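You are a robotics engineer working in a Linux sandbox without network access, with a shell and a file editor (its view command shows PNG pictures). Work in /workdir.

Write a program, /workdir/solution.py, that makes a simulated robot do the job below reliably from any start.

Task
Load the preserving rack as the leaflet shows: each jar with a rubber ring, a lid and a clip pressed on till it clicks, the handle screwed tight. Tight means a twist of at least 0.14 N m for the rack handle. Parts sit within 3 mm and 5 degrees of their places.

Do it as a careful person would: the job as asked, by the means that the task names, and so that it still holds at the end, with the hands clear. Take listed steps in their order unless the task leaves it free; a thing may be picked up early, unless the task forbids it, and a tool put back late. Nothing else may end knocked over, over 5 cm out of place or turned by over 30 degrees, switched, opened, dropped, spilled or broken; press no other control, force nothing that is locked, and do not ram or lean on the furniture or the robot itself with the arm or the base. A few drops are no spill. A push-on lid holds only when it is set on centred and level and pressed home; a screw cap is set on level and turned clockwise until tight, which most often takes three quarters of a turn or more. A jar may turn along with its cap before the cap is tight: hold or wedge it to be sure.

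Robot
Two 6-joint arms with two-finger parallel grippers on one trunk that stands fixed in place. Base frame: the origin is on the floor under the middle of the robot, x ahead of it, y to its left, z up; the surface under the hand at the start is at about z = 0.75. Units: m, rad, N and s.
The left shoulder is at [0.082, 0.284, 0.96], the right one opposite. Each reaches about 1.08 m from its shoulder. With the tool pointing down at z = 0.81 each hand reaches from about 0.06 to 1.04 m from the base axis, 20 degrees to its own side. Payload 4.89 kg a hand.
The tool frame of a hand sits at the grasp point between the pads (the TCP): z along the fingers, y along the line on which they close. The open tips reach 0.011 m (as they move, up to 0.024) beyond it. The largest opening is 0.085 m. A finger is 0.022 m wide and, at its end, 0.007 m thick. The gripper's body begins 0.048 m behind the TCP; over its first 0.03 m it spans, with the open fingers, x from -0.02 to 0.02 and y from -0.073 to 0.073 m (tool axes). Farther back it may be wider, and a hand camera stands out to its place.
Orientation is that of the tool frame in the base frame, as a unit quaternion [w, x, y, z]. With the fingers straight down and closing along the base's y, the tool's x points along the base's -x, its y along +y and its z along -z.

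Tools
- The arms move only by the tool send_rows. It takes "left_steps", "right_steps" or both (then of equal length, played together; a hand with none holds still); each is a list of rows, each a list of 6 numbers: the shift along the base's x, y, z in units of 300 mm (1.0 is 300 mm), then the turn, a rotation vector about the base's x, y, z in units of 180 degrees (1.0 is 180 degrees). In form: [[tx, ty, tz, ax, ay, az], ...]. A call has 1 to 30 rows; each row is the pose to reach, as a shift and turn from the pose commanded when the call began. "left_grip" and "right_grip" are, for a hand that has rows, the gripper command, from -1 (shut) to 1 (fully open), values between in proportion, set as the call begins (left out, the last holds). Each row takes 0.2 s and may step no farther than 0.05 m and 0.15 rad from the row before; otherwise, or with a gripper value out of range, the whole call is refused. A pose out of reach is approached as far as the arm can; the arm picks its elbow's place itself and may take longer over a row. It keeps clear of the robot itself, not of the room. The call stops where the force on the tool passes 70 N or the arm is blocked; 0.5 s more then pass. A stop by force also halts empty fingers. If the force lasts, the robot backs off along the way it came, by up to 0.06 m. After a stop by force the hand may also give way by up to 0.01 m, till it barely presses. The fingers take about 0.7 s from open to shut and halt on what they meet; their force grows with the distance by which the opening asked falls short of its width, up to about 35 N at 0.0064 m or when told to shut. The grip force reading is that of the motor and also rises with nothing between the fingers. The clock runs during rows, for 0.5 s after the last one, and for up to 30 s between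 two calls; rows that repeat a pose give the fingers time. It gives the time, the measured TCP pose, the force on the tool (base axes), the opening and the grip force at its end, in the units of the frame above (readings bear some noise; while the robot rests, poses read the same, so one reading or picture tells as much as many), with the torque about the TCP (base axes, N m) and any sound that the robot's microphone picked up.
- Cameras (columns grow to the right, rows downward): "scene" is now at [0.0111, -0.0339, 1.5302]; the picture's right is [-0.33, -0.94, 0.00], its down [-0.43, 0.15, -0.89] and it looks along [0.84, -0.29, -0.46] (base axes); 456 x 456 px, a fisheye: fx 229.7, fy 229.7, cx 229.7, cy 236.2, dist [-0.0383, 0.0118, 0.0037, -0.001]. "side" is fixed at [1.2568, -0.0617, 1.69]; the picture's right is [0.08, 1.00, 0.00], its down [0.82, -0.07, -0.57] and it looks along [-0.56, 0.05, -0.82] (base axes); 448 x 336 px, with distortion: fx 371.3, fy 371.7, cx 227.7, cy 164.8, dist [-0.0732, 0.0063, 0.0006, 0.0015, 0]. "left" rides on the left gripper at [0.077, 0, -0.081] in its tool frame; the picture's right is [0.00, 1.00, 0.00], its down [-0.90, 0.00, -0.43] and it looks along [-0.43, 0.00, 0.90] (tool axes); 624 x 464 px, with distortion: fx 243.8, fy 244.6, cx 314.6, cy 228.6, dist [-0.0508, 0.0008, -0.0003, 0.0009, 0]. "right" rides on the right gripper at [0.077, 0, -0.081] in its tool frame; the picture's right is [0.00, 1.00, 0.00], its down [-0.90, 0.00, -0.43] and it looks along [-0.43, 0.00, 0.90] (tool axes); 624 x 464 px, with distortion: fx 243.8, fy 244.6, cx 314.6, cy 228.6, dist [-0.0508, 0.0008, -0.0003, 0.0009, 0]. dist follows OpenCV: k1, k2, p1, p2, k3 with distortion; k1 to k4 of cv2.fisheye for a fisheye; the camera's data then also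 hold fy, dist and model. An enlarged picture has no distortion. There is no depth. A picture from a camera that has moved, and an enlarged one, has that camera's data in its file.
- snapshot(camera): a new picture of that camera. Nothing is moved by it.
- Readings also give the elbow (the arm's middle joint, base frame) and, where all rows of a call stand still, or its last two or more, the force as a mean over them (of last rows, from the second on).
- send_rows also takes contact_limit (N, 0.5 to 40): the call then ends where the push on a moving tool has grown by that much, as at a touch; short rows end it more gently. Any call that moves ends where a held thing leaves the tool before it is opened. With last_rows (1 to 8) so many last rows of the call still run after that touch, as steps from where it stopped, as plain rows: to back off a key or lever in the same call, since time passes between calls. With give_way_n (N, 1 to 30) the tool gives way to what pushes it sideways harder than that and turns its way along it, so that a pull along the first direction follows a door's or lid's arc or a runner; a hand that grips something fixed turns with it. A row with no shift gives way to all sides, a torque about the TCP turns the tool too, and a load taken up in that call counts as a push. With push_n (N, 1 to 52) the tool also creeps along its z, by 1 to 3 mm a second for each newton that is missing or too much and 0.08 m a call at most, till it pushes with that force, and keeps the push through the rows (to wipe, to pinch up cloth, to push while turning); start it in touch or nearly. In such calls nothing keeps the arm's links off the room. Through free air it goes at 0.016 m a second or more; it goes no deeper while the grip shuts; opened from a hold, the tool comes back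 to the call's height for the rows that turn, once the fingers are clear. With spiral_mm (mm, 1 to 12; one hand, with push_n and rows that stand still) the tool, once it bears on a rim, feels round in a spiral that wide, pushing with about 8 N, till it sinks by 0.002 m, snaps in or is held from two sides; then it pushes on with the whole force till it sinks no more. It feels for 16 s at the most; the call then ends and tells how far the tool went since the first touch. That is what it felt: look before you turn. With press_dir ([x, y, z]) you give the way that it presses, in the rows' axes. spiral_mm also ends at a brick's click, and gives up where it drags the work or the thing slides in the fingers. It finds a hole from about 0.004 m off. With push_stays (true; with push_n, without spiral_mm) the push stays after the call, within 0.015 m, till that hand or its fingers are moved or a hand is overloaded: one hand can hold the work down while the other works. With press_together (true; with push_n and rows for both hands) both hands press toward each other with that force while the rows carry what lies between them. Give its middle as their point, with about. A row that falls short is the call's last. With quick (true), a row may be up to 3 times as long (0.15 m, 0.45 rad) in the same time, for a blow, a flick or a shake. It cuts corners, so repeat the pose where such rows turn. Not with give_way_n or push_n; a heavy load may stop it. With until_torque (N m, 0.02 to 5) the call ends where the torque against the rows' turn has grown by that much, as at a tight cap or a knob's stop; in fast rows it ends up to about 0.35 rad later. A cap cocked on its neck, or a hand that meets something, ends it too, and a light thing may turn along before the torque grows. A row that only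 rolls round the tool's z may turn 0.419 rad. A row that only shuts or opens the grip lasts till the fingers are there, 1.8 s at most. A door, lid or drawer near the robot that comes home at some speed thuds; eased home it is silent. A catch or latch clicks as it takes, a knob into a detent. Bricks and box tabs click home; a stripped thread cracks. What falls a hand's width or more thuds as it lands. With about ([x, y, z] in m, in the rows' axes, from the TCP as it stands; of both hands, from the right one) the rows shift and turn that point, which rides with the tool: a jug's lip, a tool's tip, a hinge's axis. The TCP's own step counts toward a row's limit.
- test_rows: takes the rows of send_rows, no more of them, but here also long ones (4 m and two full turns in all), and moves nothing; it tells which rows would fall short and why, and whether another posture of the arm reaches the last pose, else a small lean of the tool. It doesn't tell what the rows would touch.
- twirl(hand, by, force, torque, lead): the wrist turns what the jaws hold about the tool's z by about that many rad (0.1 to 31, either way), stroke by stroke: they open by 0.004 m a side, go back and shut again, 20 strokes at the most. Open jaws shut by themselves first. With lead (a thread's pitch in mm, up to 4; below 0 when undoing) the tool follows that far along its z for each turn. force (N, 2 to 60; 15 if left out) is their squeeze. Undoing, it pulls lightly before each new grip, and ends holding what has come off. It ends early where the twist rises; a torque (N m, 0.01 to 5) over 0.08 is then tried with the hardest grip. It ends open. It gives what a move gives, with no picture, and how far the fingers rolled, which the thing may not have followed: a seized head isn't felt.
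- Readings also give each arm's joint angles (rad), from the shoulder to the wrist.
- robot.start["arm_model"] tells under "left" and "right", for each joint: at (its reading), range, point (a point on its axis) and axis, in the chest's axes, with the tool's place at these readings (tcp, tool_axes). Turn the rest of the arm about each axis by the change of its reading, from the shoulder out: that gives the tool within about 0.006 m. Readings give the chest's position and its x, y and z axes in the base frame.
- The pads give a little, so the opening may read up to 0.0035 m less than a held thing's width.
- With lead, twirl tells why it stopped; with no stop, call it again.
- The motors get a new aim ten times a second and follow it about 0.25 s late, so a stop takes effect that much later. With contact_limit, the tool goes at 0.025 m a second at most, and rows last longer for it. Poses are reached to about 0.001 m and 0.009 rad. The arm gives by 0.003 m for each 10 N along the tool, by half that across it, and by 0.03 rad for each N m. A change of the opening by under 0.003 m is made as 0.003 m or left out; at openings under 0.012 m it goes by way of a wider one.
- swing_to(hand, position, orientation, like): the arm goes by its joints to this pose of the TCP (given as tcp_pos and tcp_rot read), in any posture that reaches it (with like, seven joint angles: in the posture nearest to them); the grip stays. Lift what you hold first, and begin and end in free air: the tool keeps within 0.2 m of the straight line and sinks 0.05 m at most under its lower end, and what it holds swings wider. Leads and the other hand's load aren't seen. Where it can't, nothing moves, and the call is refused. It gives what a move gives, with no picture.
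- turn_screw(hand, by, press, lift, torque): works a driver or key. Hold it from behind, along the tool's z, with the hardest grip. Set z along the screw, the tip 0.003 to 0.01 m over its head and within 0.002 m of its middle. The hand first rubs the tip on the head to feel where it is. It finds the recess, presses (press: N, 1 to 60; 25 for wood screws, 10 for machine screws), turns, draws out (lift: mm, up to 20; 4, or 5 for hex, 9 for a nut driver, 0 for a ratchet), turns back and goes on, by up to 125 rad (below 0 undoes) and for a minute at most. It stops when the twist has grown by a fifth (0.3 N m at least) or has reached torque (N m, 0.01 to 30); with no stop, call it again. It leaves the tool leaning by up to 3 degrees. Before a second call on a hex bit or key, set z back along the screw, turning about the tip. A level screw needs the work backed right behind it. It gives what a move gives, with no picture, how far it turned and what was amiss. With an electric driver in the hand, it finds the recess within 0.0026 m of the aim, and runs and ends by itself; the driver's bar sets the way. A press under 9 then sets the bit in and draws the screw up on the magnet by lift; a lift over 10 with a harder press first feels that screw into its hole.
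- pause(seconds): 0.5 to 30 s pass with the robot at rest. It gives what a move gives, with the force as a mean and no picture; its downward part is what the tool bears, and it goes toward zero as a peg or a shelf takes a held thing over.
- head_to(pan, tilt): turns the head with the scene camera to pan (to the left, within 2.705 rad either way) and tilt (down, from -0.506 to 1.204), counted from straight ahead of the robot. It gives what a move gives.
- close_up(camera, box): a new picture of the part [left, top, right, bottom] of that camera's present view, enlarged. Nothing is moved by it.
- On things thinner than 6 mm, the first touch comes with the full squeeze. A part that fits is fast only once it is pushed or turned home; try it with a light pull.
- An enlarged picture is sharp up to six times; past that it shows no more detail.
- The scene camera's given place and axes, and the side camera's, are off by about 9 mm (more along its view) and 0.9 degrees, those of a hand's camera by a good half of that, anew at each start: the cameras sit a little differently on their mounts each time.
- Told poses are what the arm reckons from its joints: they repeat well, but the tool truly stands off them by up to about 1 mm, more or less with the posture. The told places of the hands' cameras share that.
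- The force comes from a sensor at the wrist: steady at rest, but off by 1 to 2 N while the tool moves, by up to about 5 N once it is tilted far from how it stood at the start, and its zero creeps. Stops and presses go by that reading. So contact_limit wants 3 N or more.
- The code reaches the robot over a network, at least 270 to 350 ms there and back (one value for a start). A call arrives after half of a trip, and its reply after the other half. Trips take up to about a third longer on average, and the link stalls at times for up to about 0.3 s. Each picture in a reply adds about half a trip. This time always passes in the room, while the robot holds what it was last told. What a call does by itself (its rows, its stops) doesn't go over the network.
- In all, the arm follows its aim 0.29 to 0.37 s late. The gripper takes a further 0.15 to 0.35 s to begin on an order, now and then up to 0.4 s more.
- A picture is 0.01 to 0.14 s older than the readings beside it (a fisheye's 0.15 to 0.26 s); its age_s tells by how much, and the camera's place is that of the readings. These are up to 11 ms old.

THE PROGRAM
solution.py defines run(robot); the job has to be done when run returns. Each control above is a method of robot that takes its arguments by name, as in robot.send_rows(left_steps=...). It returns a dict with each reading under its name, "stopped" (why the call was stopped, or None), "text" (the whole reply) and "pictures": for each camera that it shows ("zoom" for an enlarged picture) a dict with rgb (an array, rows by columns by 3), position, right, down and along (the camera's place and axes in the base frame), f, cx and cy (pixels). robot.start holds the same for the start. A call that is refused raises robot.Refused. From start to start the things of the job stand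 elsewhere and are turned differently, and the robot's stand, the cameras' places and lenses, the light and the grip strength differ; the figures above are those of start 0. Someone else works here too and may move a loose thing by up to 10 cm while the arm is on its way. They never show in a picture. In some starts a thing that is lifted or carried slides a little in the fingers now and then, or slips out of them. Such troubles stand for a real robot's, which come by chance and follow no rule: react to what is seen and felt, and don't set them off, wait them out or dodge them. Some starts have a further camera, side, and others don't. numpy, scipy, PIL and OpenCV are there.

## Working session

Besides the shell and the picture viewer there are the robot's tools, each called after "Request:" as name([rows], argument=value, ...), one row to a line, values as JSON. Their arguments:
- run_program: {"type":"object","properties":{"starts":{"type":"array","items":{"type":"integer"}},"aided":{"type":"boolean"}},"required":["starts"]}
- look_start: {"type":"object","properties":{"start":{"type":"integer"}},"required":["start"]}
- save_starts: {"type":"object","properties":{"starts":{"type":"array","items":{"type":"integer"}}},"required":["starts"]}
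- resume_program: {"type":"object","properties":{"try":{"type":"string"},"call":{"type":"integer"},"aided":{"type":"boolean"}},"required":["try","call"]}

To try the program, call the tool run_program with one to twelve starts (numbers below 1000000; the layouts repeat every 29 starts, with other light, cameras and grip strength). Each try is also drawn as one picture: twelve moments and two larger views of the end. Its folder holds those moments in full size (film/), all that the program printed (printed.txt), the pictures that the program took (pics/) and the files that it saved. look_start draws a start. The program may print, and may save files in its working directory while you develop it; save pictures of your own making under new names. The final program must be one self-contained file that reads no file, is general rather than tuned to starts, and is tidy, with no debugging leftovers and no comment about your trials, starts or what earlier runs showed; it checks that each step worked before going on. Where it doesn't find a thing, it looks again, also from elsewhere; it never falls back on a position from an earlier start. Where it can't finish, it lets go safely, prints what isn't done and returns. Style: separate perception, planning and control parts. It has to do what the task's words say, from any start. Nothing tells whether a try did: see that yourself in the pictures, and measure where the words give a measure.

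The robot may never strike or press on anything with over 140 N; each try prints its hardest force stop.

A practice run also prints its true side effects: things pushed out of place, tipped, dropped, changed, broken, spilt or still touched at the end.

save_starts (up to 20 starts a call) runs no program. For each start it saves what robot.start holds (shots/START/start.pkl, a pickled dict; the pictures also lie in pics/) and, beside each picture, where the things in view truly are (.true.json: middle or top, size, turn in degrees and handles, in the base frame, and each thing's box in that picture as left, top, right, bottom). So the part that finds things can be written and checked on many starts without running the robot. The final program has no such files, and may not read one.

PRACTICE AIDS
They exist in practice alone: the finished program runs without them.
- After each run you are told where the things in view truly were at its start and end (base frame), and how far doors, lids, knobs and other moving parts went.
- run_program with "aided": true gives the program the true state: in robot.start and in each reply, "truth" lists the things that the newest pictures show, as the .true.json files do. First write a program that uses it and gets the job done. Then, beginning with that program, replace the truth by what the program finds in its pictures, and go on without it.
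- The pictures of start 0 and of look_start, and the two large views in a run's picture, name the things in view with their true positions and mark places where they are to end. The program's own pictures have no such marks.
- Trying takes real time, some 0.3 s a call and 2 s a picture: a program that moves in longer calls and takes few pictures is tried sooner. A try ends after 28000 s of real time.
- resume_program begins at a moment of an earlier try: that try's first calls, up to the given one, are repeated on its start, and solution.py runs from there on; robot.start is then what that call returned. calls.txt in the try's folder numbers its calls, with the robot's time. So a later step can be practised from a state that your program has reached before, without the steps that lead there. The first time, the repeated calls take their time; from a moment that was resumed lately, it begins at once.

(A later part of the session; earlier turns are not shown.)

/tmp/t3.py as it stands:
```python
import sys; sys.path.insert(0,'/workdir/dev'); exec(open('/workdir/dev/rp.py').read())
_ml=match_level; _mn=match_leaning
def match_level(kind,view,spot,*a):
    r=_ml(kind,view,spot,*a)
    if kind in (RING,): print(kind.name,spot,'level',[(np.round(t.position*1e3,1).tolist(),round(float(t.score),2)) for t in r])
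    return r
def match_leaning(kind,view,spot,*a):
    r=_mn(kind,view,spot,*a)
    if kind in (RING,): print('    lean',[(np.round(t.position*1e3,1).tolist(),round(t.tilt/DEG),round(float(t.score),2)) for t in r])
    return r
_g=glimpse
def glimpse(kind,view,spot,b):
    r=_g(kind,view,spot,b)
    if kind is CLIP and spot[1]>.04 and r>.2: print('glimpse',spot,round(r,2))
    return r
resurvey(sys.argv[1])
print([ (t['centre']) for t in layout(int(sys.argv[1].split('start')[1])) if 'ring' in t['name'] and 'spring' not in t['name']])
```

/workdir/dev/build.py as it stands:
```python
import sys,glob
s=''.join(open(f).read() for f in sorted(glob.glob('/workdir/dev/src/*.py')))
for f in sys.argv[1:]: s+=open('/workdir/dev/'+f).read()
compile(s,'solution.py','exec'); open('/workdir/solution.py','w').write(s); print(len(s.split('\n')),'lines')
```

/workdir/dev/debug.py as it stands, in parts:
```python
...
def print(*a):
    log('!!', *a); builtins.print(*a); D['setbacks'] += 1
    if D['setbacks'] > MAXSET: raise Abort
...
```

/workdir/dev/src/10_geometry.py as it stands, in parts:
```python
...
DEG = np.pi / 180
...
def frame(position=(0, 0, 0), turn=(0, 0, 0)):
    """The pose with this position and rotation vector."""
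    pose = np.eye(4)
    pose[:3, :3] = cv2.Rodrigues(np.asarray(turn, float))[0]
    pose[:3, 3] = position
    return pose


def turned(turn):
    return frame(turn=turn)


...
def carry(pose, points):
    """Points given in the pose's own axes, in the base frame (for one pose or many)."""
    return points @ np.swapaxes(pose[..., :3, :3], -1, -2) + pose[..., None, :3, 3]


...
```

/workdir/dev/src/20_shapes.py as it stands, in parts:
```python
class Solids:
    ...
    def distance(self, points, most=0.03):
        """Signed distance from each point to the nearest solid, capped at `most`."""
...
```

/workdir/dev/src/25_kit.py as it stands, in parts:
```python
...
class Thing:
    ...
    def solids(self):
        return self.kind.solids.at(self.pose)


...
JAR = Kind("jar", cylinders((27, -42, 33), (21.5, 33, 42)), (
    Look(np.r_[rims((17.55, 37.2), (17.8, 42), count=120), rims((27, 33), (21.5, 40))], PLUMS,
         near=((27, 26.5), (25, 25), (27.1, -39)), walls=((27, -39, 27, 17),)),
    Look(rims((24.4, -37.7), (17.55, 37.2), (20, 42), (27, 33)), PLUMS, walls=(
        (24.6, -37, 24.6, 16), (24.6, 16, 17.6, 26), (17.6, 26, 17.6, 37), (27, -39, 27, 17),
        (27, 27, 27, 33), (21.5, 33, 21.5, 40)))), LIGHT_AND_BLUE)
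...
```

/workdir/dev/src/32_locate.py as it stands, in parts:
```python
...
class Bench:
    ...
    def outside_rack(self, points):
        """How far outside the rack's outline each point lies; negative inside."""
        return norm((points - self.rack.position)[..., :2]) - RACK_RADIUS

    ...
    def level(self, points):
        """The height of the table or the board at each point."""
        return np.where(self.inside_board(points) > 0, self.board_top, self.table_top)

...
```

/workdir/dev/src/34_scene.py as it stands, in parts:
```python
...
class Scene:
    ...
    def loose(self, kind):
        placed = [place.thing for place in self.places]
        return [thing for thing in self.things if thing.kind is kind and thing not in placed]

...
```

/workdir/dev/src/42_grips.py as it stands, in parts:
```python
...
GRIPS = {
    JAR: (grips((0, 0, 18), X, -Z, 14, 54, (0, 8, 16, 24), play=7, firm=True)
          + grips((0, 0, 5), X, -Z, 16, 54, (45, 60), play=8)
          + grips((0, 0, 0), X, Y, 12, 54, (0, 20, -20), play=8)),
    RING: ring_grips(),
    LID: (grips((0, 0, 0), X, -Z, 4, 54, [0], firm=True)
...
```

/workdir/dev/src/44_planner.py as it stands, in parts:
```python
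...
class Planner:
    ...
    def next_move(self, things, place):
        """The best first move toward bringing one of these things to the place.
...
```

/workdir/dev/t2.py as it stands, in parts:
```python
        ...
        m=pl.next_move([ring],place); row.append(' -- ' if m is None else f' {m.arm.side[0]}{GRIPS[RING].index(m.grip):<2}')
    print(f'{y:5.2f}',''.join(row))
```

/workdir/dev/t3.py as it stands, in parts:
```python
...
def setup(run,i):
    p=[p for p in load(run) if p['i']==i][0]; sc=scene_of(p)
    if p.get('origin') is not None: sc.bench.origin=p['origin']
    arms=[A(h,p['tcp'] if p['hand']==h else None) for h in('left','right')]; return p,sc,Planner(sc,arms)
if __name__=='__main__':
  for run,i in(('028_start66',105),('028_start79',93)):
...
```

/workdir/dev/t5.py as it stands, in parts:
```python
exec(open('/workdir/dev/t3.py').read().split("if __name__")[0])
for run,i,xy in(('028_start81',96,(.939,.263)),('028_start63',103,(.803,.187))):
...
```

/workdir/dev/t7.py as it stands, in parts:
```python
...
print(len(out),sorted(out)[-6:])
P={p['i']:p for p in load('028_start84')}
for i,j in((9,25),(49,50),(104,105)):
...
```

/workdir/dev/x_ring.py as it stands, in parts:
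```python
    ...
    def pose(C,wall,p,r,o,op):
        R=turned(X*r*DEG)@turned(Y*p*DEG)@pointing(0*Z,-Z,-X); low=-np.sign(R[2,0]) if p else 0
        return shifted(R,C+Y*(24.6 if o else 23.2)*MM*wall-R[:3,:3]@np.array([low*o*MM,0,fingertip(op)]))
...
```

```bash
cd /workdir/dev; export OMP_NUM_THREADS=1; cat > t8.py <<'EOF'
exec(open('/workdir/dev/t3.py').read().split("if __name__")[0])
p,sc,pl=setup('028_start84',98)
sc.things=[t for t in sc.things if not(t.kind is JAR and t in sc.loose(JAR))]
place=[q for q in sc.places if q.ready and q.kind is JAR][0]; print(sc.rack.position, sc.bench.leaflet[:3,3])
jar=Thing(JAR,np.eye(4),.7); sc.things.append(jar)
for yaw in(0,20,60,90,160):
  print('yaw',yaw)
  for y in np.arange(-.15,.1,.04):
    row=[]
    for x in np.arange(.925,.99,.01):
        jar.pose=frame((x,y,0),Z*yaw*DEG)@turned(X*90*DEG); jar.pose[2,3]=(.767 if sc.bench.outside_rack(jar.position)<0 else sc.bench.level(jar.position))+.027
        if (sc.solids([jar])+sc.bench.backdrop).distance(carry(jar.pose,JAR.points)).min()<-.002: row.append('  . '); continue
        m=pl.next_move([jar],place); row.append(' -- ' if m is None else f' {m.arm.side[0]}{GRIPS[JAR].index(m.grip):<2}')
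    print(f'{y:5.2f}',''.join(row))
EOF
time python3 t8.py
```

```text
[ 0.83 -0.03  0.77] [ 0.98 -0.04  0.75]
yaw 0
-0.15  r10 r10 r10 r12  .   .   . 
-0.11   .  r10 r10 r10  .   .   . 
-0.07   .  --  --  --   .   .   . 
-0.03   .  --  --  --   .   .   . 
 0.01   .  --  --  --   .   .   . 
 0.05   .  l14 l14 l14  .   .   . 
 0.09  l12 l12 l12 l12  .   .   . 
yaw 20
-0.15  r10 r10 r10 r12  .   .   . 
-0.11   .   .  r10 r12  .   .   . 
-0.07   .  --  --  --   .   .   . 
-0.03   .   .  --  --   .   .   . 
 0.01   .  --  --  --   .   .   . 
 0.05  --  --  --  l14  .   .   . 
 0.09  l12 l12 l14 l14  .   .   . 
yaw 60
-0.15  r14 r14 r14  .   .   .   . 
-0.11   .  r12 r12  .   .   .   . 
-0.07   .   .   .   .   .   .   . 
-0.03   .  l15 l15  .   .   .   . 
 0.01   .   .   .   .   .   .   . 
 0.05  --  l14 l14  .   .   .   . 
 0.09  l14 l14 l14  .   .   .   . 
yaw 90
-0.15  r13 r13  .   .   .   .   . 
-0.11   .   .  r13  .   .   .   . 
-0.07   .   .  r14  .   .   .   . 
-0.03   .   .  r14  .   .   .   . 
 0.01   .   .  r14  .   .   .   . 
 0.05   .   .  l14  .   .   .   . 
 0.09  l13 l13 l14  .   .   .   . 
yaw 160
-0.15  r14 r14 r14 r14  .   .   . 
-0.11  --  --  --  --   .   .   . 
-0.07   .  --  --  --   .   .   . 
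-0.03   .  --  --  --   .   .   . 
 0.01   .  --  --  l10  .   .   . 
 0.05   .   .  l10 l12  .   .   . 
 0.09  l10 l10 l10 l12  .   .   . 
real	0m53.231s
user	0m53.171s
sys	0m0.036s
```

```bash
cd /workdir/dev; export OMP_NUM_THREADS=1; python3 build.py debug.py
```

```text
2295 lines
```

Request:
run_program(starts=[99,103,104,105,106,107,109,111,112,114,115,79], aided=true)

```text
start 99: the program ran to its end; ended at 2405 s after 718 calls; force stops 0; side effects: none; picture: runs/029_start99/film.png
truly, at the start (base frame, m): plum jar middle [0.591, 0.076, 0.792], turned -176.0 degrees; rubber ring middle [0.675, -0.25, 0.77], turned -90.0 degrees; glass lid middle [0.535, -0.323, 0.756], turned -153.0 degrees; plum jar middle [0.755, 0.085, 0.804], turned -90.0 degrees; rubber ring middle [0.755, -0.25, 0.77], turned -90.0 degrees; glass lid middle [0.755, -0.335, 0.768], turned -90.0 degrees; plum jar middle [0.848, 0.07, 0.804], turned -107.0 degrees; rubber ring middle [0.835, -0.25, 0.77], turned -90.0 degrees; glass lid middle [0.847, -0.43, 0.765], turned 18.0 degrees; plum jar middle [0.931, 0.085, 0.804], turned -14.0 degrees; rubber ring middle [0.915, -0.25, 0.77], turned -90.0 degrees; glass lid middle [0.961, -0.408, 0.765], turned 160.0 degrees; spring clip middle [0.705, 0.205, 0.769], turned -19.0 degrees; spring clip middle [0.844, 0.199, 0.769], turned -174.0 degrees; spring clip middle [0.875, 0.256, 0.769], turned -44.0 degrees; spring clip middle [0.964, 0.227, 0.766], turned 41.0 degrees
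truly, at the end (base frame, m): plum jar middle [0.876, -0.033, 0.809], turned -178.0 degrees; rubber ring middle [0.785, -0.126, 0.843], turned -89.0 degrees; glass lid middle [0.877, -0.125, 0.851], turned -151.0 degrees; plum jar middle [0.877, -0.125, 0.809], turned -92.0 degrees; rubber ring middle [0.785, -0.034, 0.843], turned -85.0 degrees; glass lid middle [0.877, -0.034, 0.851], turned -87.0 degrees; plum jar middle [0.785, -0.034, 0.809], turned -105.0 degrees; rubber ring middle [0.876, -0.034, 0.843], turned 12.0 degrees; glass lid middle [0.786, -0.034, 0.851], turned 63.0 degrees; plum jar middle [0.785, -0.126, 0.809], turned -13.0 degrees; rubber ring middle [0.877, -0.125, 0.843], turned -89.0 degrees; glass lid middle [0.786, -0.126, 0.851], turned 174.0 degrees; spring clip middle [0.876, -0.033, 0.853], turned -90.0 degrees; spring clip middle [0.639, -0.181, 0.776], turned 127.0 degrees; spring clip middle [0.877, -0.125, 0.853], turned -90.0 degrees; spring clip middle [0.785, -0.034, 0.853], turned -89.0 degrees
ring 3: the ring does not go down
clip 2: the clip slipped out of the fingers
clip 4: the clip is no longer where it was
clip 4: the fingers can't get at a clip
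clip 4: no clip is in sight
clip 4: no clip is in sight
clip 4: the clip is no longer where it was
clip 4: no clip is in sight
clip 4: no clip is in sight
clip 4: the clip is no longer where it was
clip 4: no clip is in sight
Not done: clip 4
missing ['clip 4'] cpu 777 wall 3738 pics 264 calls 718

start 103: the program ran to its end; ended at 1537 s after 505 calls; force stops 0; side effects: none; picture: runs/029_start103/film.png
truly, at the start (base frame, m): plum jar middle [0.576, -0.124, 0.792], turned -113.0 degrees; rubber ring middle [0.675, -0.35, 0.77], turned -90.0 degrees; glass lid middle [0.685, -0.249, 0.768], turned -94.0 degrees; plum jar middle [0.755, -0.015, 0.804], turned -90.0 degrees; rubber ring middle [0.755, -0.35, 0.77], turned -90.0 degrees; glass lid middle [0.827, -0.433, 0.768], turned 83.0 degrees; plum jar middle [0.835, -0.015, 0.804], turned -90.0 degrees; rubber ring middle [0.835, -0.35, 0.77], turned -90.0 degrees; glass lid middle [0.93, -0.498, 0.768], turned -36.0 degrees; plum jar middle [0.915, -0.015, 0.804], turned -90.0 degrees; rubber ring middle [0.915, -0.35, 0.77], turned -90.0 degrees; glass lid middle [0.767, -0.524, 0.767], turned -124.0 degrees; spring clip middle [0.591, -0.208, 0.757], turned -60.0 degrees; spring clip middle [0.837, 0.11, 0.769], turned -48.0 degrees; spring clip middle [0.941, 0.153, 0.769], turned -142.0 degrees; spring clip middle [0.952, 0.058, 0.769], turned -169.0 degrees
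truly, at the end (base frame, m): plum jar middle [0.876, -0.134, 0.809], turned -114.0 degrees; rubber ring middle [0.784, -0.134, 0.843], turned -87.0 degrees; glass lid middle [0.784, -0.135, 0.851], turned -96.0 degrees; plum jar middle [0.785, -0.135, 0.809], turned -89.0 degrees; rubber ring middle [0.877, -0.135, 0.843], turned -89.0 degrees; glass lid middle [0.877, -0.225, 0.851], turned 82.0 degrees; plum jar middle [0.877, -0.226, 0.809], turned -91.0 degrees; rubber ring middle [0.877, -0.225, 0.843], turned -89.0 degrees; glass lid middle [0.876, -0.134, 0.851], turned -69.0 degrees; plum jar middle [0.783, -0.225, 0.809], turned -90.0 degrees; rubber ring middle [0.783, -0.226, 0.843], turned -90.0 degrees; glass lid middle [0.783, -0.226, 0.851], turned -93.0 degrees; spring clip middle [0.783, -0.225, 0.853], turned -91.0 degrees; spring clip middle [0.785, -0.135, 0.853], turned -90.0 degrees; spring clip middle [0.876, -0.134, 0.853], turned 89.0 degrees; spring clip middle [0.877, -0.226, 0.853], turned 89.0 degrees
clip 1: the clip is no longer where it was
clip 3: the clip is no longer where it was
clip 4: the clip slipped out of the fingers
The rack is loaded.
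missing [] cpu 224 wall 2489 pics 125 calls 505

start 104: the program ran to its end; ended at 1399 s after 470 calls; force stops 0; side effects: none; picture: runs/029_start104/film.png
truly, at the start (base frame, m): plum jar middle [0.596, -0.263, 0.792], turned 60.0 degrees; rubber ring middle [0.675, -0.3, 0.77], turned -90.0 degrees; glass lid middle [0.571, -0.383, 0.756], turned -71.0 degrees; plum jar middle [0.755, 0.035, 0.804], turned -90.0 degrees; rubber ring middle [0.755, -0.3, 0.77], turned -90.0 degrees; glass lid middle [0.919, -0.479, 0.766], turned 159.0 degrees; plum jar middle [0.835, 0.035, 0.804], turned -90.0 degrees; rubber ring middle [0.835, -0.3, 0.77], turned -90.0 degrees; glass lid middle [0.908, -0.392, 0.768], turned 158.0 degrees; plum jar middle [0.915, 0.035, 0.804], turned -90.0 degrees; rubber ring middle [0.915, -0.3, 0.77], turned -90.0 degrees; glass lid middle [0.756, -0.393, 0.768], turned 156.0 degrees; spring clip middle [0.601, -0.036, 0.757], turned 94.0 degrees; spring clip middle [0.807, 0.134, 0.769], turned 58.0 degrees; spring clip middle [0.893, 0.163, 0.769], turned -62.0 degrees; spring clip middle [0.915, 0.115, 0.782], turned 0.0 degrees
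truly, at the end (base frame, m): plum jar middle [0.877, -0.084, 0.809], turned 60.0 degrees; rubber ring middle [0.878, -0.085, 0.843], turned -91.0 degrees; glass lid middle [0.877, -0.085, 0.851], turned -73.0 degrees; plum jar middle [0.877, -0.176, 0.809], turned -88.0 degrees; rubber ring middle [0.785, -0.176, 0.843], turned -88.0 degrees; glass lid middle [0.784, -0.176, 0.851], turned -171.0 degrees; plum jar middle [0.786, -0.084, 0.809], turned -88.0 degrees; rubber ring middle [0.785, -0.083, 0.843], turned -87.0 degrees; glass lid middle [0.786, -0.084, 0.851], turned 159.0 degrees; plum jar middle [0.784, -0.176, 0.809], turned -104.0 degrees; rubber ring middle [0.878, -0.176, 0.843], turned -86.0 degrees; glass lid middle [0.878, -0.175, 0.851], turned 155.0 degrees; spring clip middle [0.786, -0.084, 0.853], turned 90.0 degrees; spring clip middle [0.784, -0.176, 0.853], turned -90.0 degrees; spring clip middle [0.877, -0.176, 0.853], turned -89.0 degrees; spring clip middle [0.877, -0.084, 0.853], turned 89.0 degrees
The rack is loaded.
missing [] cpu 94 wall 2254 pics 100 calls 470

start 105: the program ran to its end; ended at 1465 s after 499 calls; force stops 0; side effects: none; picture: runs/029_start105/film.png
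truly, at the start (base frame, m): plum jar middle [0.678, -0.074, 0.804], turned -148.0 degrees; rubber ring middle [0.675, -0.35, 0.77], turned -90.0 degrees; glass lid middle [0.574, -0.342, 0.756], turned 128.0 degrees; plum jar middle [0.755, -0.015, 0.804], turned -90.0 degrees; rubber ring middle [0.755, -0.35, 0.77], turned -90.0 degrees; glass lid middle [0.74, -0.53, 0.765], turned -13.0 degrees; plum jar middle [0.835, -0.015, 0.804], turned -90.0 degrees; rubber ring middle [0.835, -0.35, 0.77], turned -90.0 degrees; glass lid middle [0.835, -0.435, 0.768], turned -90.0 degrees; plum jar middle [0.938, -0.005, 0.804], turned -17.0 degrees; rubber ring middle [0.915, -0.35, 0.77], turned -90.0 degrees; glass lid middle [0.939, -0.46, 0.768], turned -67.0 degrees; spring clip middle [0.626, 0.064, 0.768], turned -97.0 degrees; spring clip middle [0.899, 0.155, 0.769], turned -33.0 degrees; spring clip middle [0.858, 0.064, 0.769], turned -73.0 degrees; spring clip middle [0.771, 0.157, 0.769], turned 52.0 degrees
truly, at the end (base frame, m): plum jar middle [0.876, -0.135, 0.809], turned -151.0 degrees; rubber ring middle [0.784, -0.135, 0.843], turned -92.0 degrees; glass lid middle [0.876, -0.135, 0.851], turned 129.0 degrees; plum jar middle [0.875, -0.226, 0.809], turned -90.0 degrees; rubber ring middle [0.875, -0.135, 0.843], turned -88.0 degrees; glass lid middle [0.782, -0.226, 0.851], turned 27.0 degrees; plum jar middle [0.784, -0.134, 0.809], turned -90.0 degrees; rubber ring middle [0.876, -0.227, 0.843], turned -87.0 degrees; glass lid middle [0.785, -0.134, 0.851], turned -90.0 degrees; plum jar middle [0.782, -0.226, 0.809], turned -17.0 degrees; rubber ring middle [0.782, -0.226, 0.843], turned -89.0 degrees; glass lid middle [0.876, -0.226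, 0.851], turned -68.0 degrees; spring clip middle [0.782, -0.226, 0.853], turned -91.0 degrees; spring clip middle [0.875, -0.226, 0.853], turned -89.0 degrees; spring clip middle [0.876, -0.135, 0.853], turned -90.0 degrees; spring clip middle [0.784, -0.134, 0.853], turned -89.0 degrees
ring 3: it does not sit well
The rack is loaded.
missing [] cpu 209 wall 2368 pics 128 calls 499

start 106: the program ran to its end; ended at 1622 s after 559 calls; force stops 0; side effects: none; picture: runs/029_start106/film.png
truly, at the start (base frame, m): plum jar middle [0.781, 0.184, 0.804], turned -168.0 degrees; rubber ring middle [0.725, -0.3, 0.77], turned -90.0 degrees; glass lid middle [0.712, -0.469, 0.768], turned 147.0 degrees; plum jar middle [0.805, 0.035, 0.804], turned -90.0 degrees; rubber ring middle [0.805, -0.3, 0.77], turned -90.0 degrees; glass lid middle [0.82, -0.454, 0.768], turned 153.0 degrees; plum jar middle [0.895, 0.068, 0.804], turned 179.0 degrees; rubber ring middle [0.885, -0.3, 0.77], turned -90.0 degrees; glass lid middle [0.908, -0.483, 0.765], turned 63.0 degrees; plum jar middle [0.965, 0.035, 0.804], turned -90.0 degrees; rubber ring middle [0.965, -0.3, 0.77], turned -90.0 degrees; glass lid middle [0.902, -0.398, 0.768], turned -81.0 degrees; spring clip middle [0.678, -0.192, 0.769], turned 57.0 degrees; spring clip middle [0.895, 0.192, 0.769], turned 13.0 degrees; spring clip middle [0.998, 0.193, 0.769], turned -162.0 degrees; spring clip middle [0.871, 0.138, 0.769], turned 143.0 degrees
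truly, at the end (base frame, m): plum jar middle [0.928, -0.176, 0.809], turned -170.0 degrees; rubber ring middle [0.835, -0.177, 0.843], turned -88.0 degrees; glass lid middle [0.835, -0.176, 0.851], turned 150.0 degrees; plum jar middle [0.927, -0.084, 0.809], turned -127.0 degrees; rubber ring middle [0.927, -0.084, 0.843], turned -149.0 degrees; glass lid middle [0.836, -0.084, 0.851], turned 154.0 degrees; plum jar middle [0.835, -0.085, 0.809], turned 179.0 degrees; rubber ring middle [0.835, -0.085, 0.843], turned -81.0 degrees; glass lid middle [0.928, -0.085, 0.851], turned 124.0 degrees; plum jar middle [0.835, -0.176, 0.809], turned -105.0 degrees; rubber ring middle [0.927, -0.176, 0.843], turned -134.0 degrees; glass lid middle [0.928, -0.176, 0.851], turned -85.0 degrees; spring clip middle [0.928, -0.176, 0.853], turned -90.0 degrees; spring clip middle [0.835, -0.176, 0.853], turned -89.0 degrees; spring clip middle [0.927, -0.084, 0.853], turned 90.0 degrees; spring clip middle [0.835, -0.085, 0.853], turned 91.0 degrees
jar 1: the jar is no longer where it was
ring 3: the ring does not go down
clip 2: the clip slipped out of the fingers
The rack is loaded.
missing [] cpu 140 wall 2591 pics 127 calls 559

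start 107: the program ran to its end; ended at 1006 s after 387 calls; force stops 0; side effects: none; picture: runs/029_start107/film.png
truly, at the start (base frame, m): plum jar middle [0.731, 0.132, 0.804], turned 66.0 degrees; rubber ring middle [0.725, -0.35, 0.77], turned -90.0 degrees; glass lid middle [0.704, -0.526, 0.766], turned 59.0 degrees; plum jar middle [0.803, 0.009, 0.804], turned -62.0 degrees; rubber ring middle [0.805, -0.35, 0.77], turned -90.0 degrees; glass lid middle [0.805, -0.435, 0.768], turned -90.0 degrees; plum jar middle [0.892, 0.032, 0.804], turned -172.0 degrees; rubber ring middle [0.885, -0.35, 0.77], turned -90.0 degrees; glass lid middle [0.795, -0.532, 0.765], turned 14.0 degrees; plum jar middle [0.965, -0.015, 0.804], turned -90.0 degrees; rubber ring middle [0.965, -0.35, 0.77], turned -90.0 degrees; glass lid middle [0.896, -0.524, 0.767], turned 55.0 degrees; spring clip middle [0.661, -0.139, 0.763], turned -105.0 degrees; spring clip middle [0.974, 0.062, 0.769], turned 165.0 degrees; spring clip middle [0.966, 0.14, 0.769], turned -32.0 degrees; spring clip middle [0.815, 0.109, 0.769], turned -26.0 degrees
truly, at the end (base frame, m): plum jar middle [0.927, -0.227, 0.809], turned 68.0 degrees; rubber ring middle [0.925, -0.134, 0.843], turned -159.0 degrees; glass lid middle [0.704, -0.527, 0.766], turned 59.0 degrees; plum jar middle [0.926, -0.134, 0.809], turned -62.0 degrees; rubber ring middle [0.835, -0.134, 0.843], turned -88.0 degrees; glass lid middle [0.745, -0.476, 0.768], turned -97.0 degrees; plum jar middle [0.835, -0.134, 0.809], turned 174.0 degrees; rubber ring middle [0.927, -0.227, 0.843], turned -88.0 degrees; glass lid middle [0.927, -0.134, 0.851], turned 105.0 degrees; plum jar middle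 [0.835, -0.227, 0.809], turned -90.0 degrees; rubber ring middle [0.834, -0.227, 0.843], turned -92.0 degrees; glass lid middle [0.897, -0.525, 0.767], turned 52.0 degrees; spring clip middle [0.66, -0.139, 0.763], turned -105.0 degrees; spring clip middle [0.974, 0.062, 0.769], turned 165.0 degrees; spring clip middle [0.966, 0.14, 0.769], turned -32.0 degrees; spring clip middle [0.815, 0.109, 0.769], turned -26.0 degrees
jar 2: the jar is no longer where it was
lid 1: the fingers did not get hold of the lid
lid 2: the lid is no longer where it was
lid 2: it does not sit well
lid 2: it is not to be seen in its place
lid 2: it does not sit well
lid 2: it does not sit well
lid 2: the lid is no longer where it was
lid 3: it is not to be seen in its place
lid 3: it does not sit well
lid 3: it does not sit well
lid 3: it does not sit well
lid 3: the lid is no longer where it was
lid 4: it is not to be seen in its place
lid 4: it does not sit well
ABORT
missing ['lid 2', 'lid 3', 'lid 4', 'clip 1', 'clip 2', 'clip 3', 'clip 4', 'handle'] cpu 148 wall 1571 pics 132 calls 387

start 109: the program ran to its end; ended at 1396 s after 485 calls; force stops 0; side effects: none; picture: runs/029_start109/film.png
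truly, at the start (base frame, m): plum jar middle [0.589, 0.082, 0.792], turned 114.0 degrees; rubber ring middle [0.675, -0.35, 0.77], turned -90.0 degrees; glass lid middle [0.715, -0.511, 0.768], turned 28.0 degrees; plum jar middle [0.755, -0.015, 0.804], turned -90.0 degrees; rubber ring middle [0.755, -0.35, 0.77], turned -90.0 degrees; glass lid middle [0.755, -0.435, 0.768], turned -90.0 degrees; plum jar middle [0.835, -0.015, 0.804], turned -90.0 degrees; rubber ring middle [0.835, -0.35, 0.77], turned -90.0 degrees; glass lid middle [0.829, -0.505, 0.768], turned 97.0 degrees; plum jar middle [0.915, -0.015, 0.804], turned -90.0 degrees; rubber ring middle [0.915, -0.35, 0.77], turned -90.0 degrees; glass lid middle [0.925, -0.487, 0.768], turned -124.0 degrees; spring clip middle [0.691, 0.1, 0.769], turned -173.0 degrees; spring clip middle [0.843, 0.069, 0.769], turned 134.0 degrees; spring clip middle [0.955, 0.158, 0.757], turned 136.0 degrees; spring clip middle [0.842, 0.148, 0.769], turned -124.0 degrees
truly, at the end (base frame, m): plum jar middle [0.878, -0.134, 0.809], turned 114.0 degrees; rubber ring middle [0.786, -0.225, 0.843], turned -91.0 degrees; glass lid middle [0.786, -0.134, 0.851], turned 24.0 degrees; plum jar middle [0.786, -0.134, 0.809], turned -89.0 degrees; rubber ring middle [0.878, -0.134, 0.843], turned -87.0 degrees; glass lid middle [0.878, -0.135, 0.851], turned -95.0 degrees; plum jar middle [0.878, -0.226, 0.809], turned -90.0 degrees; rubber ring middle [0.786, -0.134, 0.843], turned -89.0 degrees; glass lid middle [0.786, -0.226, 0.851], turned 93.0 degrees; plum jar middle [0.786, -0.226, 0.809], turned -90.0 degrees; rubber ring middle [0.878, -0.226, 0.843], turned -88.0 degrees; glass lid middle [0.878, -0.226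, 0.851], turned -126.0 degrees; spring clip middle [0.878, -0.134, 0.853], turned 90.0 degrees; spring clip middle [0.786, -0.134, 0.853], turned -89.0 degrees; spring clip middle [0.786, -0.226, 0.853], turned -91.0 degrees; spring clip middle [0.878, -0.226, 0.853], turned 89.0 degrees
The rack is loaded.
missing [] cpu 100 wall 2272 pics 112 calls 485

start 111: the program ran to its end; ended at 1523 s after 525 calls; force stops 0; side effects: none; picture: runs/029_start111/film.png
truly, at the start (base frame, m): plum jar middle [0.716, 0.085, 0.804], turned 70.0 degrees; rubber ring middle [0.725, -0.3, 0.77], turned -90.0 degrees; glass lid middle [0.768, -0.486, 0.764], turned -118.0 degrees; plum jar middle [0.805, 0.035, 0.804], turned -90.0 degrees; rubber ring middle [0.805, -0.3, 0.77], turned -90.0 degrees; glass lid middle [0.849, -0.476, 0.767], turned 1.0 degrees; plum jar middle [0.875, 0.026, 0.804], turned 171.0 degrees; rubber ring middle [0.885, -0.3, 0.77], turned -90.0 degrees; glass lid middle [0.852, -0.376, 0.768], turned 175.0 degrees; plum jar middle [0.965, 0.035, 0.804], turned -90.0 degrees; rubber ring middle [0.965, -0.3, 0.77], turned -90.0 degrees; glass lid middle [0.991, -0.405, 0.768], turned -6.0 degrees; spring clip middle [0.638, -0.209, 0.757], turned 94.0 degrees; spring clip middle [0.82, 0.17, 0.769], turned 70.0 degrees; spring clip middle [1.009, 0.182, 0.767], turned 23.0 degrees; spring clip middle [0.903, 0.186, 0.769], turned -118.0 degrees
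truly, at the end (base frame, m): plum jar middle [0.926, -0.084, 0.809], turned 28.0 degrees; rubber ring middle [0.926, -0.085, 0.843], turned 12.0 degrees; glass lid middle [0.926, -0.085, 0.851], turned -57.0 degrees; plum jar middle [0.926, -0.175, 0.809], turned -92.0 degrees; rubber ring middle [0.834, -0.084, 0.843], turned -91.0 degrees; glass lid middle [0.834, -0.176, 0.851], turned 33.0 degrees; plum jar middle [0.835, -0.084, 0.809], turned -176.0 degrees; rubber ring middle [0.927, -0.175, 0.843], turned -13.0 degrees; glass lid middle [0.926, -0.174, 0.851], turned 177.0 degrees; plum jar middle [0.834, -0.176, 0.809], turned -106.0 degrees; rubber ring middle [0.834, -0.176, 0.843], turned -89.0 degrees; glass lid middle [0.835, -0.084, 0.851], turned -1.0 degrees; spring clip middle [0.835, -0.084, 0.853], turned -89.0 degrees; spring clip middle [0.926, -0.175, 0.853], turned -90.0 degrees; spring clip middle [0.834, -0.176, 0.853], turned -89.0 degrees; spring clip middle [0.926, -0.084, 0.853], turned 90.0 degrees
The rack is loaded.
missing [] cpu 122 wall 2408 pics 109 calls 525

start 112: the program ran to its end; ended at 1564 s after 517 calls; force stops 0; side effects: none; picture: runs/029_start112/film.png
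truly, at the start (base frame, m): plum jar middle [0.696, 0.144, 0.804], turned -130.0 degrees; rubber ring middle [0.675, -0.35, 0.77], turned -90.0 degrees; glass lid middle [0.559, -0.307, 0.756], turned -152.0 degrees; plum jar middle [0.755, -0.015, 0.804], turned -90.0 degrees; rubber ring middle [0.755, -0.35, 0.77], turned -90.0 degrees; glass lid middle [0.827, -0.51, 0.768], turned -25.0 degrees; plum jar middle [0.832, -0.025, 0.804], turned 147.0 degrees; rubber ring middle [0.835, -0.35, 0.77], turned -90.0 degrees; glass lid middle [0.835, -0.435, 0.768], turned -90.0 degrees; plum jar middle [0.923, -0.005, 0.804], turned 47.0 degrees; rubber ring middle [0.915, -0.35, 0.77], turned -90.0 degrees; glass lid middle [0.923, -0.51, 0.768], turned -49.0 degrees; spring clip middle [0.674, -0.115, 0.769], turned 14.0 degrees; spring clip middle [0.902, 0.121, 0.769], turned -122.0 degrees; spring clip middle [0.774, 0.053, 0.769], turned -41.0 degrees; spring clip middle [0.954, 0.121, 0.769], turned 91.0 degrees
truly, at the end (base frame, m): plum jar middle [0.785, -0.134, 0.809], turned -130.0 degrees; rubber ring middle [0.785, -0.135, 0.843], turned -91.0 degrees; glass lid middle [0.878, -0.135, 0.851], turned -153.0 degrees; plum jar middle [0.877, -0.134, 0.809], turned -89.0 degrees; rubber ring middle [0.877, -0.135, 0.843], turned -87.0 degrees; glass lid middle [0.786, -0.135, 0.851], turned -26.0 degrees; plum jar middle [0.877, -0.226, 0.809], turned 149.0 degrees; rubber ring middle [0.877, -0.227, 0.843], turned -90.0 degrees; glass lid middle [0.785, -0.225, 0.851], turned -90.0 degrees; plum jar middle [0.784, -0.225, 0.809], turned 47.0 degrees; rubber ring middle [0.784, -0.225, 0.843], turned -92.0 degrees; glass lid middle [0.877, -0.226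, 0.851], turned -49.0 degrees; spring clip middle [0.785, -0.134, 0.853], turned -89.0 degrees; spring clip middle [0.877, -0.226, 0.853], turned 91.0 degrees; spring clip middle [0.877, -0.134, 0.853], turned -91.0 degrees; spring clip middle [0.784, -0.225, 0.853], turned -91.0 degrees
The rack is loaded.
missing [] cpu 229 wall 2568 pics 128 calls 517

start 114: the program ran to its end; ended at 1502 s after 519 calls; force stops 0; side effects: none; picture: runs/029_start114/film.png
truly, at the start (base frame, m): plum jar middle [0.597, -0.23, 0.792], turned -157.0 degrees; rubber ring middle [0.675, -0.3, 0.77], turned -90.0 degrees; glass lid middle [0.608, -0.14, 0.763], turned 82.0 degrees; plum jar middle [0.753, 0.053, 0.804], turned 132.0 degrees; rubber ring middle [0.755, -0.3, 0.77], turned -90.0 degrees; glass lid middle [0.755, -0.385, 0.768], turned -90.0 degrees; plum jar middle [0.835, 0.035, 0.804], turned -90.0 degrees; rubber ring middle [0.835, -0.3, 0.77], turned -90.0 degrees; glass lid middle [0.878, -0.386, 0.768], turned -120.0 degrees; plum jar middle [0.915, 0.035, 0.804], turned -90.0 degrees; rubber ring middle [0.915, -0.3, 0.77], turned -90.0 degrees; glass lid middle [0.765, -0.477, 0.766], turned 18.0 degrees; spring clip middle [0.618, 0.111, 0.765], turned -90.0 degrees; spring clip middle [0.748, 0.181, 0.769], turned 122.0 degrees; spring clip middle [0.914, 0.213, 0.767], turned 68.0 degrees; spring clip middle [0.838, 0.194, 0.769], turned 92.0 degrees
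truly, at the end (base frame, m): plum jar middle [0.876, -0.085, 0.809], turned -156.0 degrees; rubber ring middle [0.876, -0.086, 0.843], turned -90.0 degrees; glass lid middle [0.784, -0.086, 0.851], turned 90.0 degrees; plum jar middle [0.875, -0.176, 0.809], turned 131.0 degrees; rubber ring middle [0.785, -0.176, 0.843], turned -88.0 degrees; glass lid middle [0.876, -0.086, 0.851], turned -168.0 degrees; plum jar middle [0.784, -0.085, 0.809], turned -90.0 degrees; rubber ring middle [0.783, -0.086, 0.843], turned -86.0 degrees; glass lid middle [0.874, -0.176, 0.851], turned -119.0 degrees; plum jar middle [0.784, -0.175, 0.809], turned -104.0 degrees; rubber ring middle [0.875, -0.176, 0.843], turned -88.0 degrees; glass lid middle [0.784, -0.176, 0.851], turned 53.0 degrees; spring clip middle [0.875, -0.177, 0.853], turned -89.0 degrees; spring clip middle [0.876, -0.085, 0.853], turned 90.0 degrees; spring clip middle [0.784, -0.175, 0.853], turned -90.0 degrees; spring clip middle [0.784, -0.085, 0.853], turned -90.0 degrees
The rack is loaded.
missing [] cpu 122 wall 2409 pics 114 calls 519

start 115: the program ran to its end; ended at 1424 s after 469 calls; force stops 0; side effects: none; picture: runs/029_start115/film.png
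truly, at the start (base frame, m): plum jar middle [0.675, 0.077, 0.804], turned 13.0 degrees; rubber ring middle [0.675, -0.2, 0.77], turned -90.0 degrees; glass lid middle [0.502, -0.251, 0.756], turned -121.0 degrees; plum jar middle [0.755, 0.135, 0.804], turned -90.0 degrees; rubber ring middle [0.755, -0.2, 0.77], turned -90.0 degrees; glass lid middle [0.765, -0.367, 0.768], turned -168.0 degrees; plum jar middle [0.866, 0.138, 0.804], turned -179.0 degrees; rubber ring middle [0.835, -0.2, 0.77], turned -90.0 degrees; glass lid middle [0.953, -0.366, 0.765], turned -106.0 degrees; plum jar middle [0.939, 0.141, 0.804], turned -71.0 degrees; rubber ring middle [0.915, -0.2, 0.77], turned -90.0 degrees; glass lid middle [0.945, -0.286, 0.768], turned 95.0 degrees; spring clip middle [0.637, 0.255, 0.769], turned 124.0 degrees; spring clip middle [0.897, 0.282, 0.769], turned -33.0 degrees; spring clip middle [0.745, 0.252, 0.769], turned 122.0 degrees; spring clip middle [0.821, 0.278, 0.769], turned -128.0 degrees
truly, at the end (base frame, m): plum jar middle [0.877, -0.075, 0.809], turned 11.0 degrees; rubber ring middle [0.875, 0.015, 0.843], turned -33.0 degrees; glass lid middle [0.875, 0.015, 0.851], turned -75.0 degrees; plum jar middle [0.875, 0.015, 0.809], turned -75.0 degrees; rubber ring middle [0.877, -0.076, 0.843], turned -90.0 degrees; glass lid middle [0.877, -0.075, 0.851], turned -170.0 degrees; plum jar middle [0.785, 0.015, 0.809], turned -179.0 degrees; rubber ring middle [0.785, -0.076, 0.843], turned -98.0 degrees; glass lid middle [0.785, -0.077, 0.851], turned -85.0 degrees; plum jar middle [0.784, -0.077, 0.809], turned -71.0 degrees; rubber ring middle [0.785, 0.015, 0.843], turned -93.0 degrees; glass lid middle [0.786, 0.015, 0.851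], turned 96.0 degrees; spring clip middle [0.785, 0.015, 0.853], turned -90.0 degrees; spring clip middle [0.784, -0.077, 0.853], turned -90.0 degrees; spring clip middle [0.877, -0.075, 0.853], turned 90.0 degrees; spring clip middle [0.875, 0.015, 0.853], turned -90.0 degrees
clip 4: the fingers can't get at a clip
The rack is loaded.
missing [] cpu 134 wall 2367 pics 105 calls 469

start 79: the program ran to its end; ended at 1349 s after 497 calls; force stops 0; side effects: none; picture: runs/029_start79/film.png
truly, at the start (base frame, m): plum jar middle [0.705, 0.205, 0.804], turned -148.0 degrees; rubber ring middle [0.725, -0.25, 0.77], turned -90.0 degrees; glass lid middle [0.715, -0.147, 0.768], turned 114.0 degrees; plum jar middle [0.805, 0.085, 0.804], turned -90.0 degrees; rubber ring middle [0.805, -0.25, 0.77], turned -90.0 degrees; glass lid middle [0.931, -0.408, 0.768], turned 176.0 degrees; plum jar middle [0.879, 0.077, 0.804], turned 110.0 degrees; rubber ring middle [0.885, -0.25, 0.77], turned -90.0 degrees; glass lid middle [0.843, -0.339, 0.768], turned -41.0 degrees; plum jar middle [0.965, 0.085, 0.804], turned -90.0 degrees; rubber ring middle [0.965, -0.25, 0.77], turned -90.0 degrees; glass lid middle [1.015, -0.391, 0.767], turned -78.0 degrees; spring clip middle [0.652, 0.063, 0.757], turned 76.0 degrees; spring clip middle [0.846, 0.2, 0.769], turned 174.0 degrees; spring clip middle [0.913, 0.251, 0.769], turned -20.0 degrees; spring clip middle [0.914, 0.193, 0.769], turned 97.0 degrees
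truly, at the end (base frame, m): plum jar middle [0.928, -0.034, 0.809], turned -117.0 degrees; rubber ring middle [0.928, -0.035, 0.843], turned -148.0 degrees; glass lid middle [0.928, -0.035, 0.851], turned 114.0 degrees; plum jar middle [0.927, -0.125, 0.809], turned -90.0 degrees; rubber ring middle [0.835, -0.034, 0.843], turned -87.0 degrees; glass lid middle [0.927, -0.125, 0.851], turned 174.0 degrees; plum jar middle [0.836, -0.034, 0.809], turned 107.0 degrees; rubber ring middle [0.927, -0.125, 0.843], turned -151.0 degrees; glass lid middle [0.836, -0.034, 0.851], turned -38.0 degrees; plum jar middle [0.835, -0.127, 0.809], turned -120.0 degrees; rubber ring middle [0.835, -0.127, 0.843], turned -88.0 degrees; glass lid middle [0.835, -0.128, 0.851], turned -16.0 degrees; spring clip middle [0.579, 0.021, 0.77], turned 60.0 degrees; spring clip middle [0.928, -0.034, 0.853], turned 90.0 degrees; spring clip middle [0.927, -0.125, 0.853], turned -89.0 degrees; spring clip middle [0.836, -0.034, 0.853], turned -89.0 degrees
clip 4: the right arm was stopped on its way
clip 4: the right arm was stopped on its way
clip 4: the right arm was stopped on its way
clip 4: the right arm was stopped on its way
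clip 4: the right arm was stopped on its way
clip 4: the right arm was stopped on its way
clip 4: the right arm was stopped on its way
clip 4: the right arm was stopped on its way
clip 4: the right arm was stopped on its way
handle: the right arm was stopped on its way
handle: the right arm was stopped on its way
handle: the right arm was stopped on its way
handle: the right arm was stopped on its way
handle: the right arm was stopped on its way
handle: the right arm was stopped on its way
ABORT
missing ['clip 4', 'handle'] cpu 116 wall 2020 pics 100 calls 497
```

```bash
cd /workdir; ls; ls runs | tail -30; df -h /workdir | tail -1; wc -l dev/src/*.py; du -sh runs
```

```text
dev
pics
runs
shots
solution.py
start0
023_start42
024_start31
024_start42
025_start42
026_start42
027_start42
028_start58
028_start61
028_start62
028_start63
028_start65
028_start66
028_start67
028_start69
028_start73
028_start79
028_start81
028_start84
029_start103
029_start104
029_start105
029_start106
029_start107
029_start109
029_start111
029_start112
029_start114
029_start115
029_start79
029_start99
/dev/vda        252G  3.8G   78G   5% /
    97 dev/src/10_geometry.py
   107 dev/src/20_shapes.py
   177 dev/src/25_kit.py
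   226 dev/src/30_view.py
   280 dev/src/32_locate.py
   297 dev/src/34_scene.py
    81 dev/src/40_kinematics.py
    96 dev/src/42_grips.py
   180 dev/src/44_planner.py
   103 dev/src/46_routes.py
   195 dev/src/50_arm.py
   363 dev/src/60_job.py
  2202 total
2.3G	runs
```

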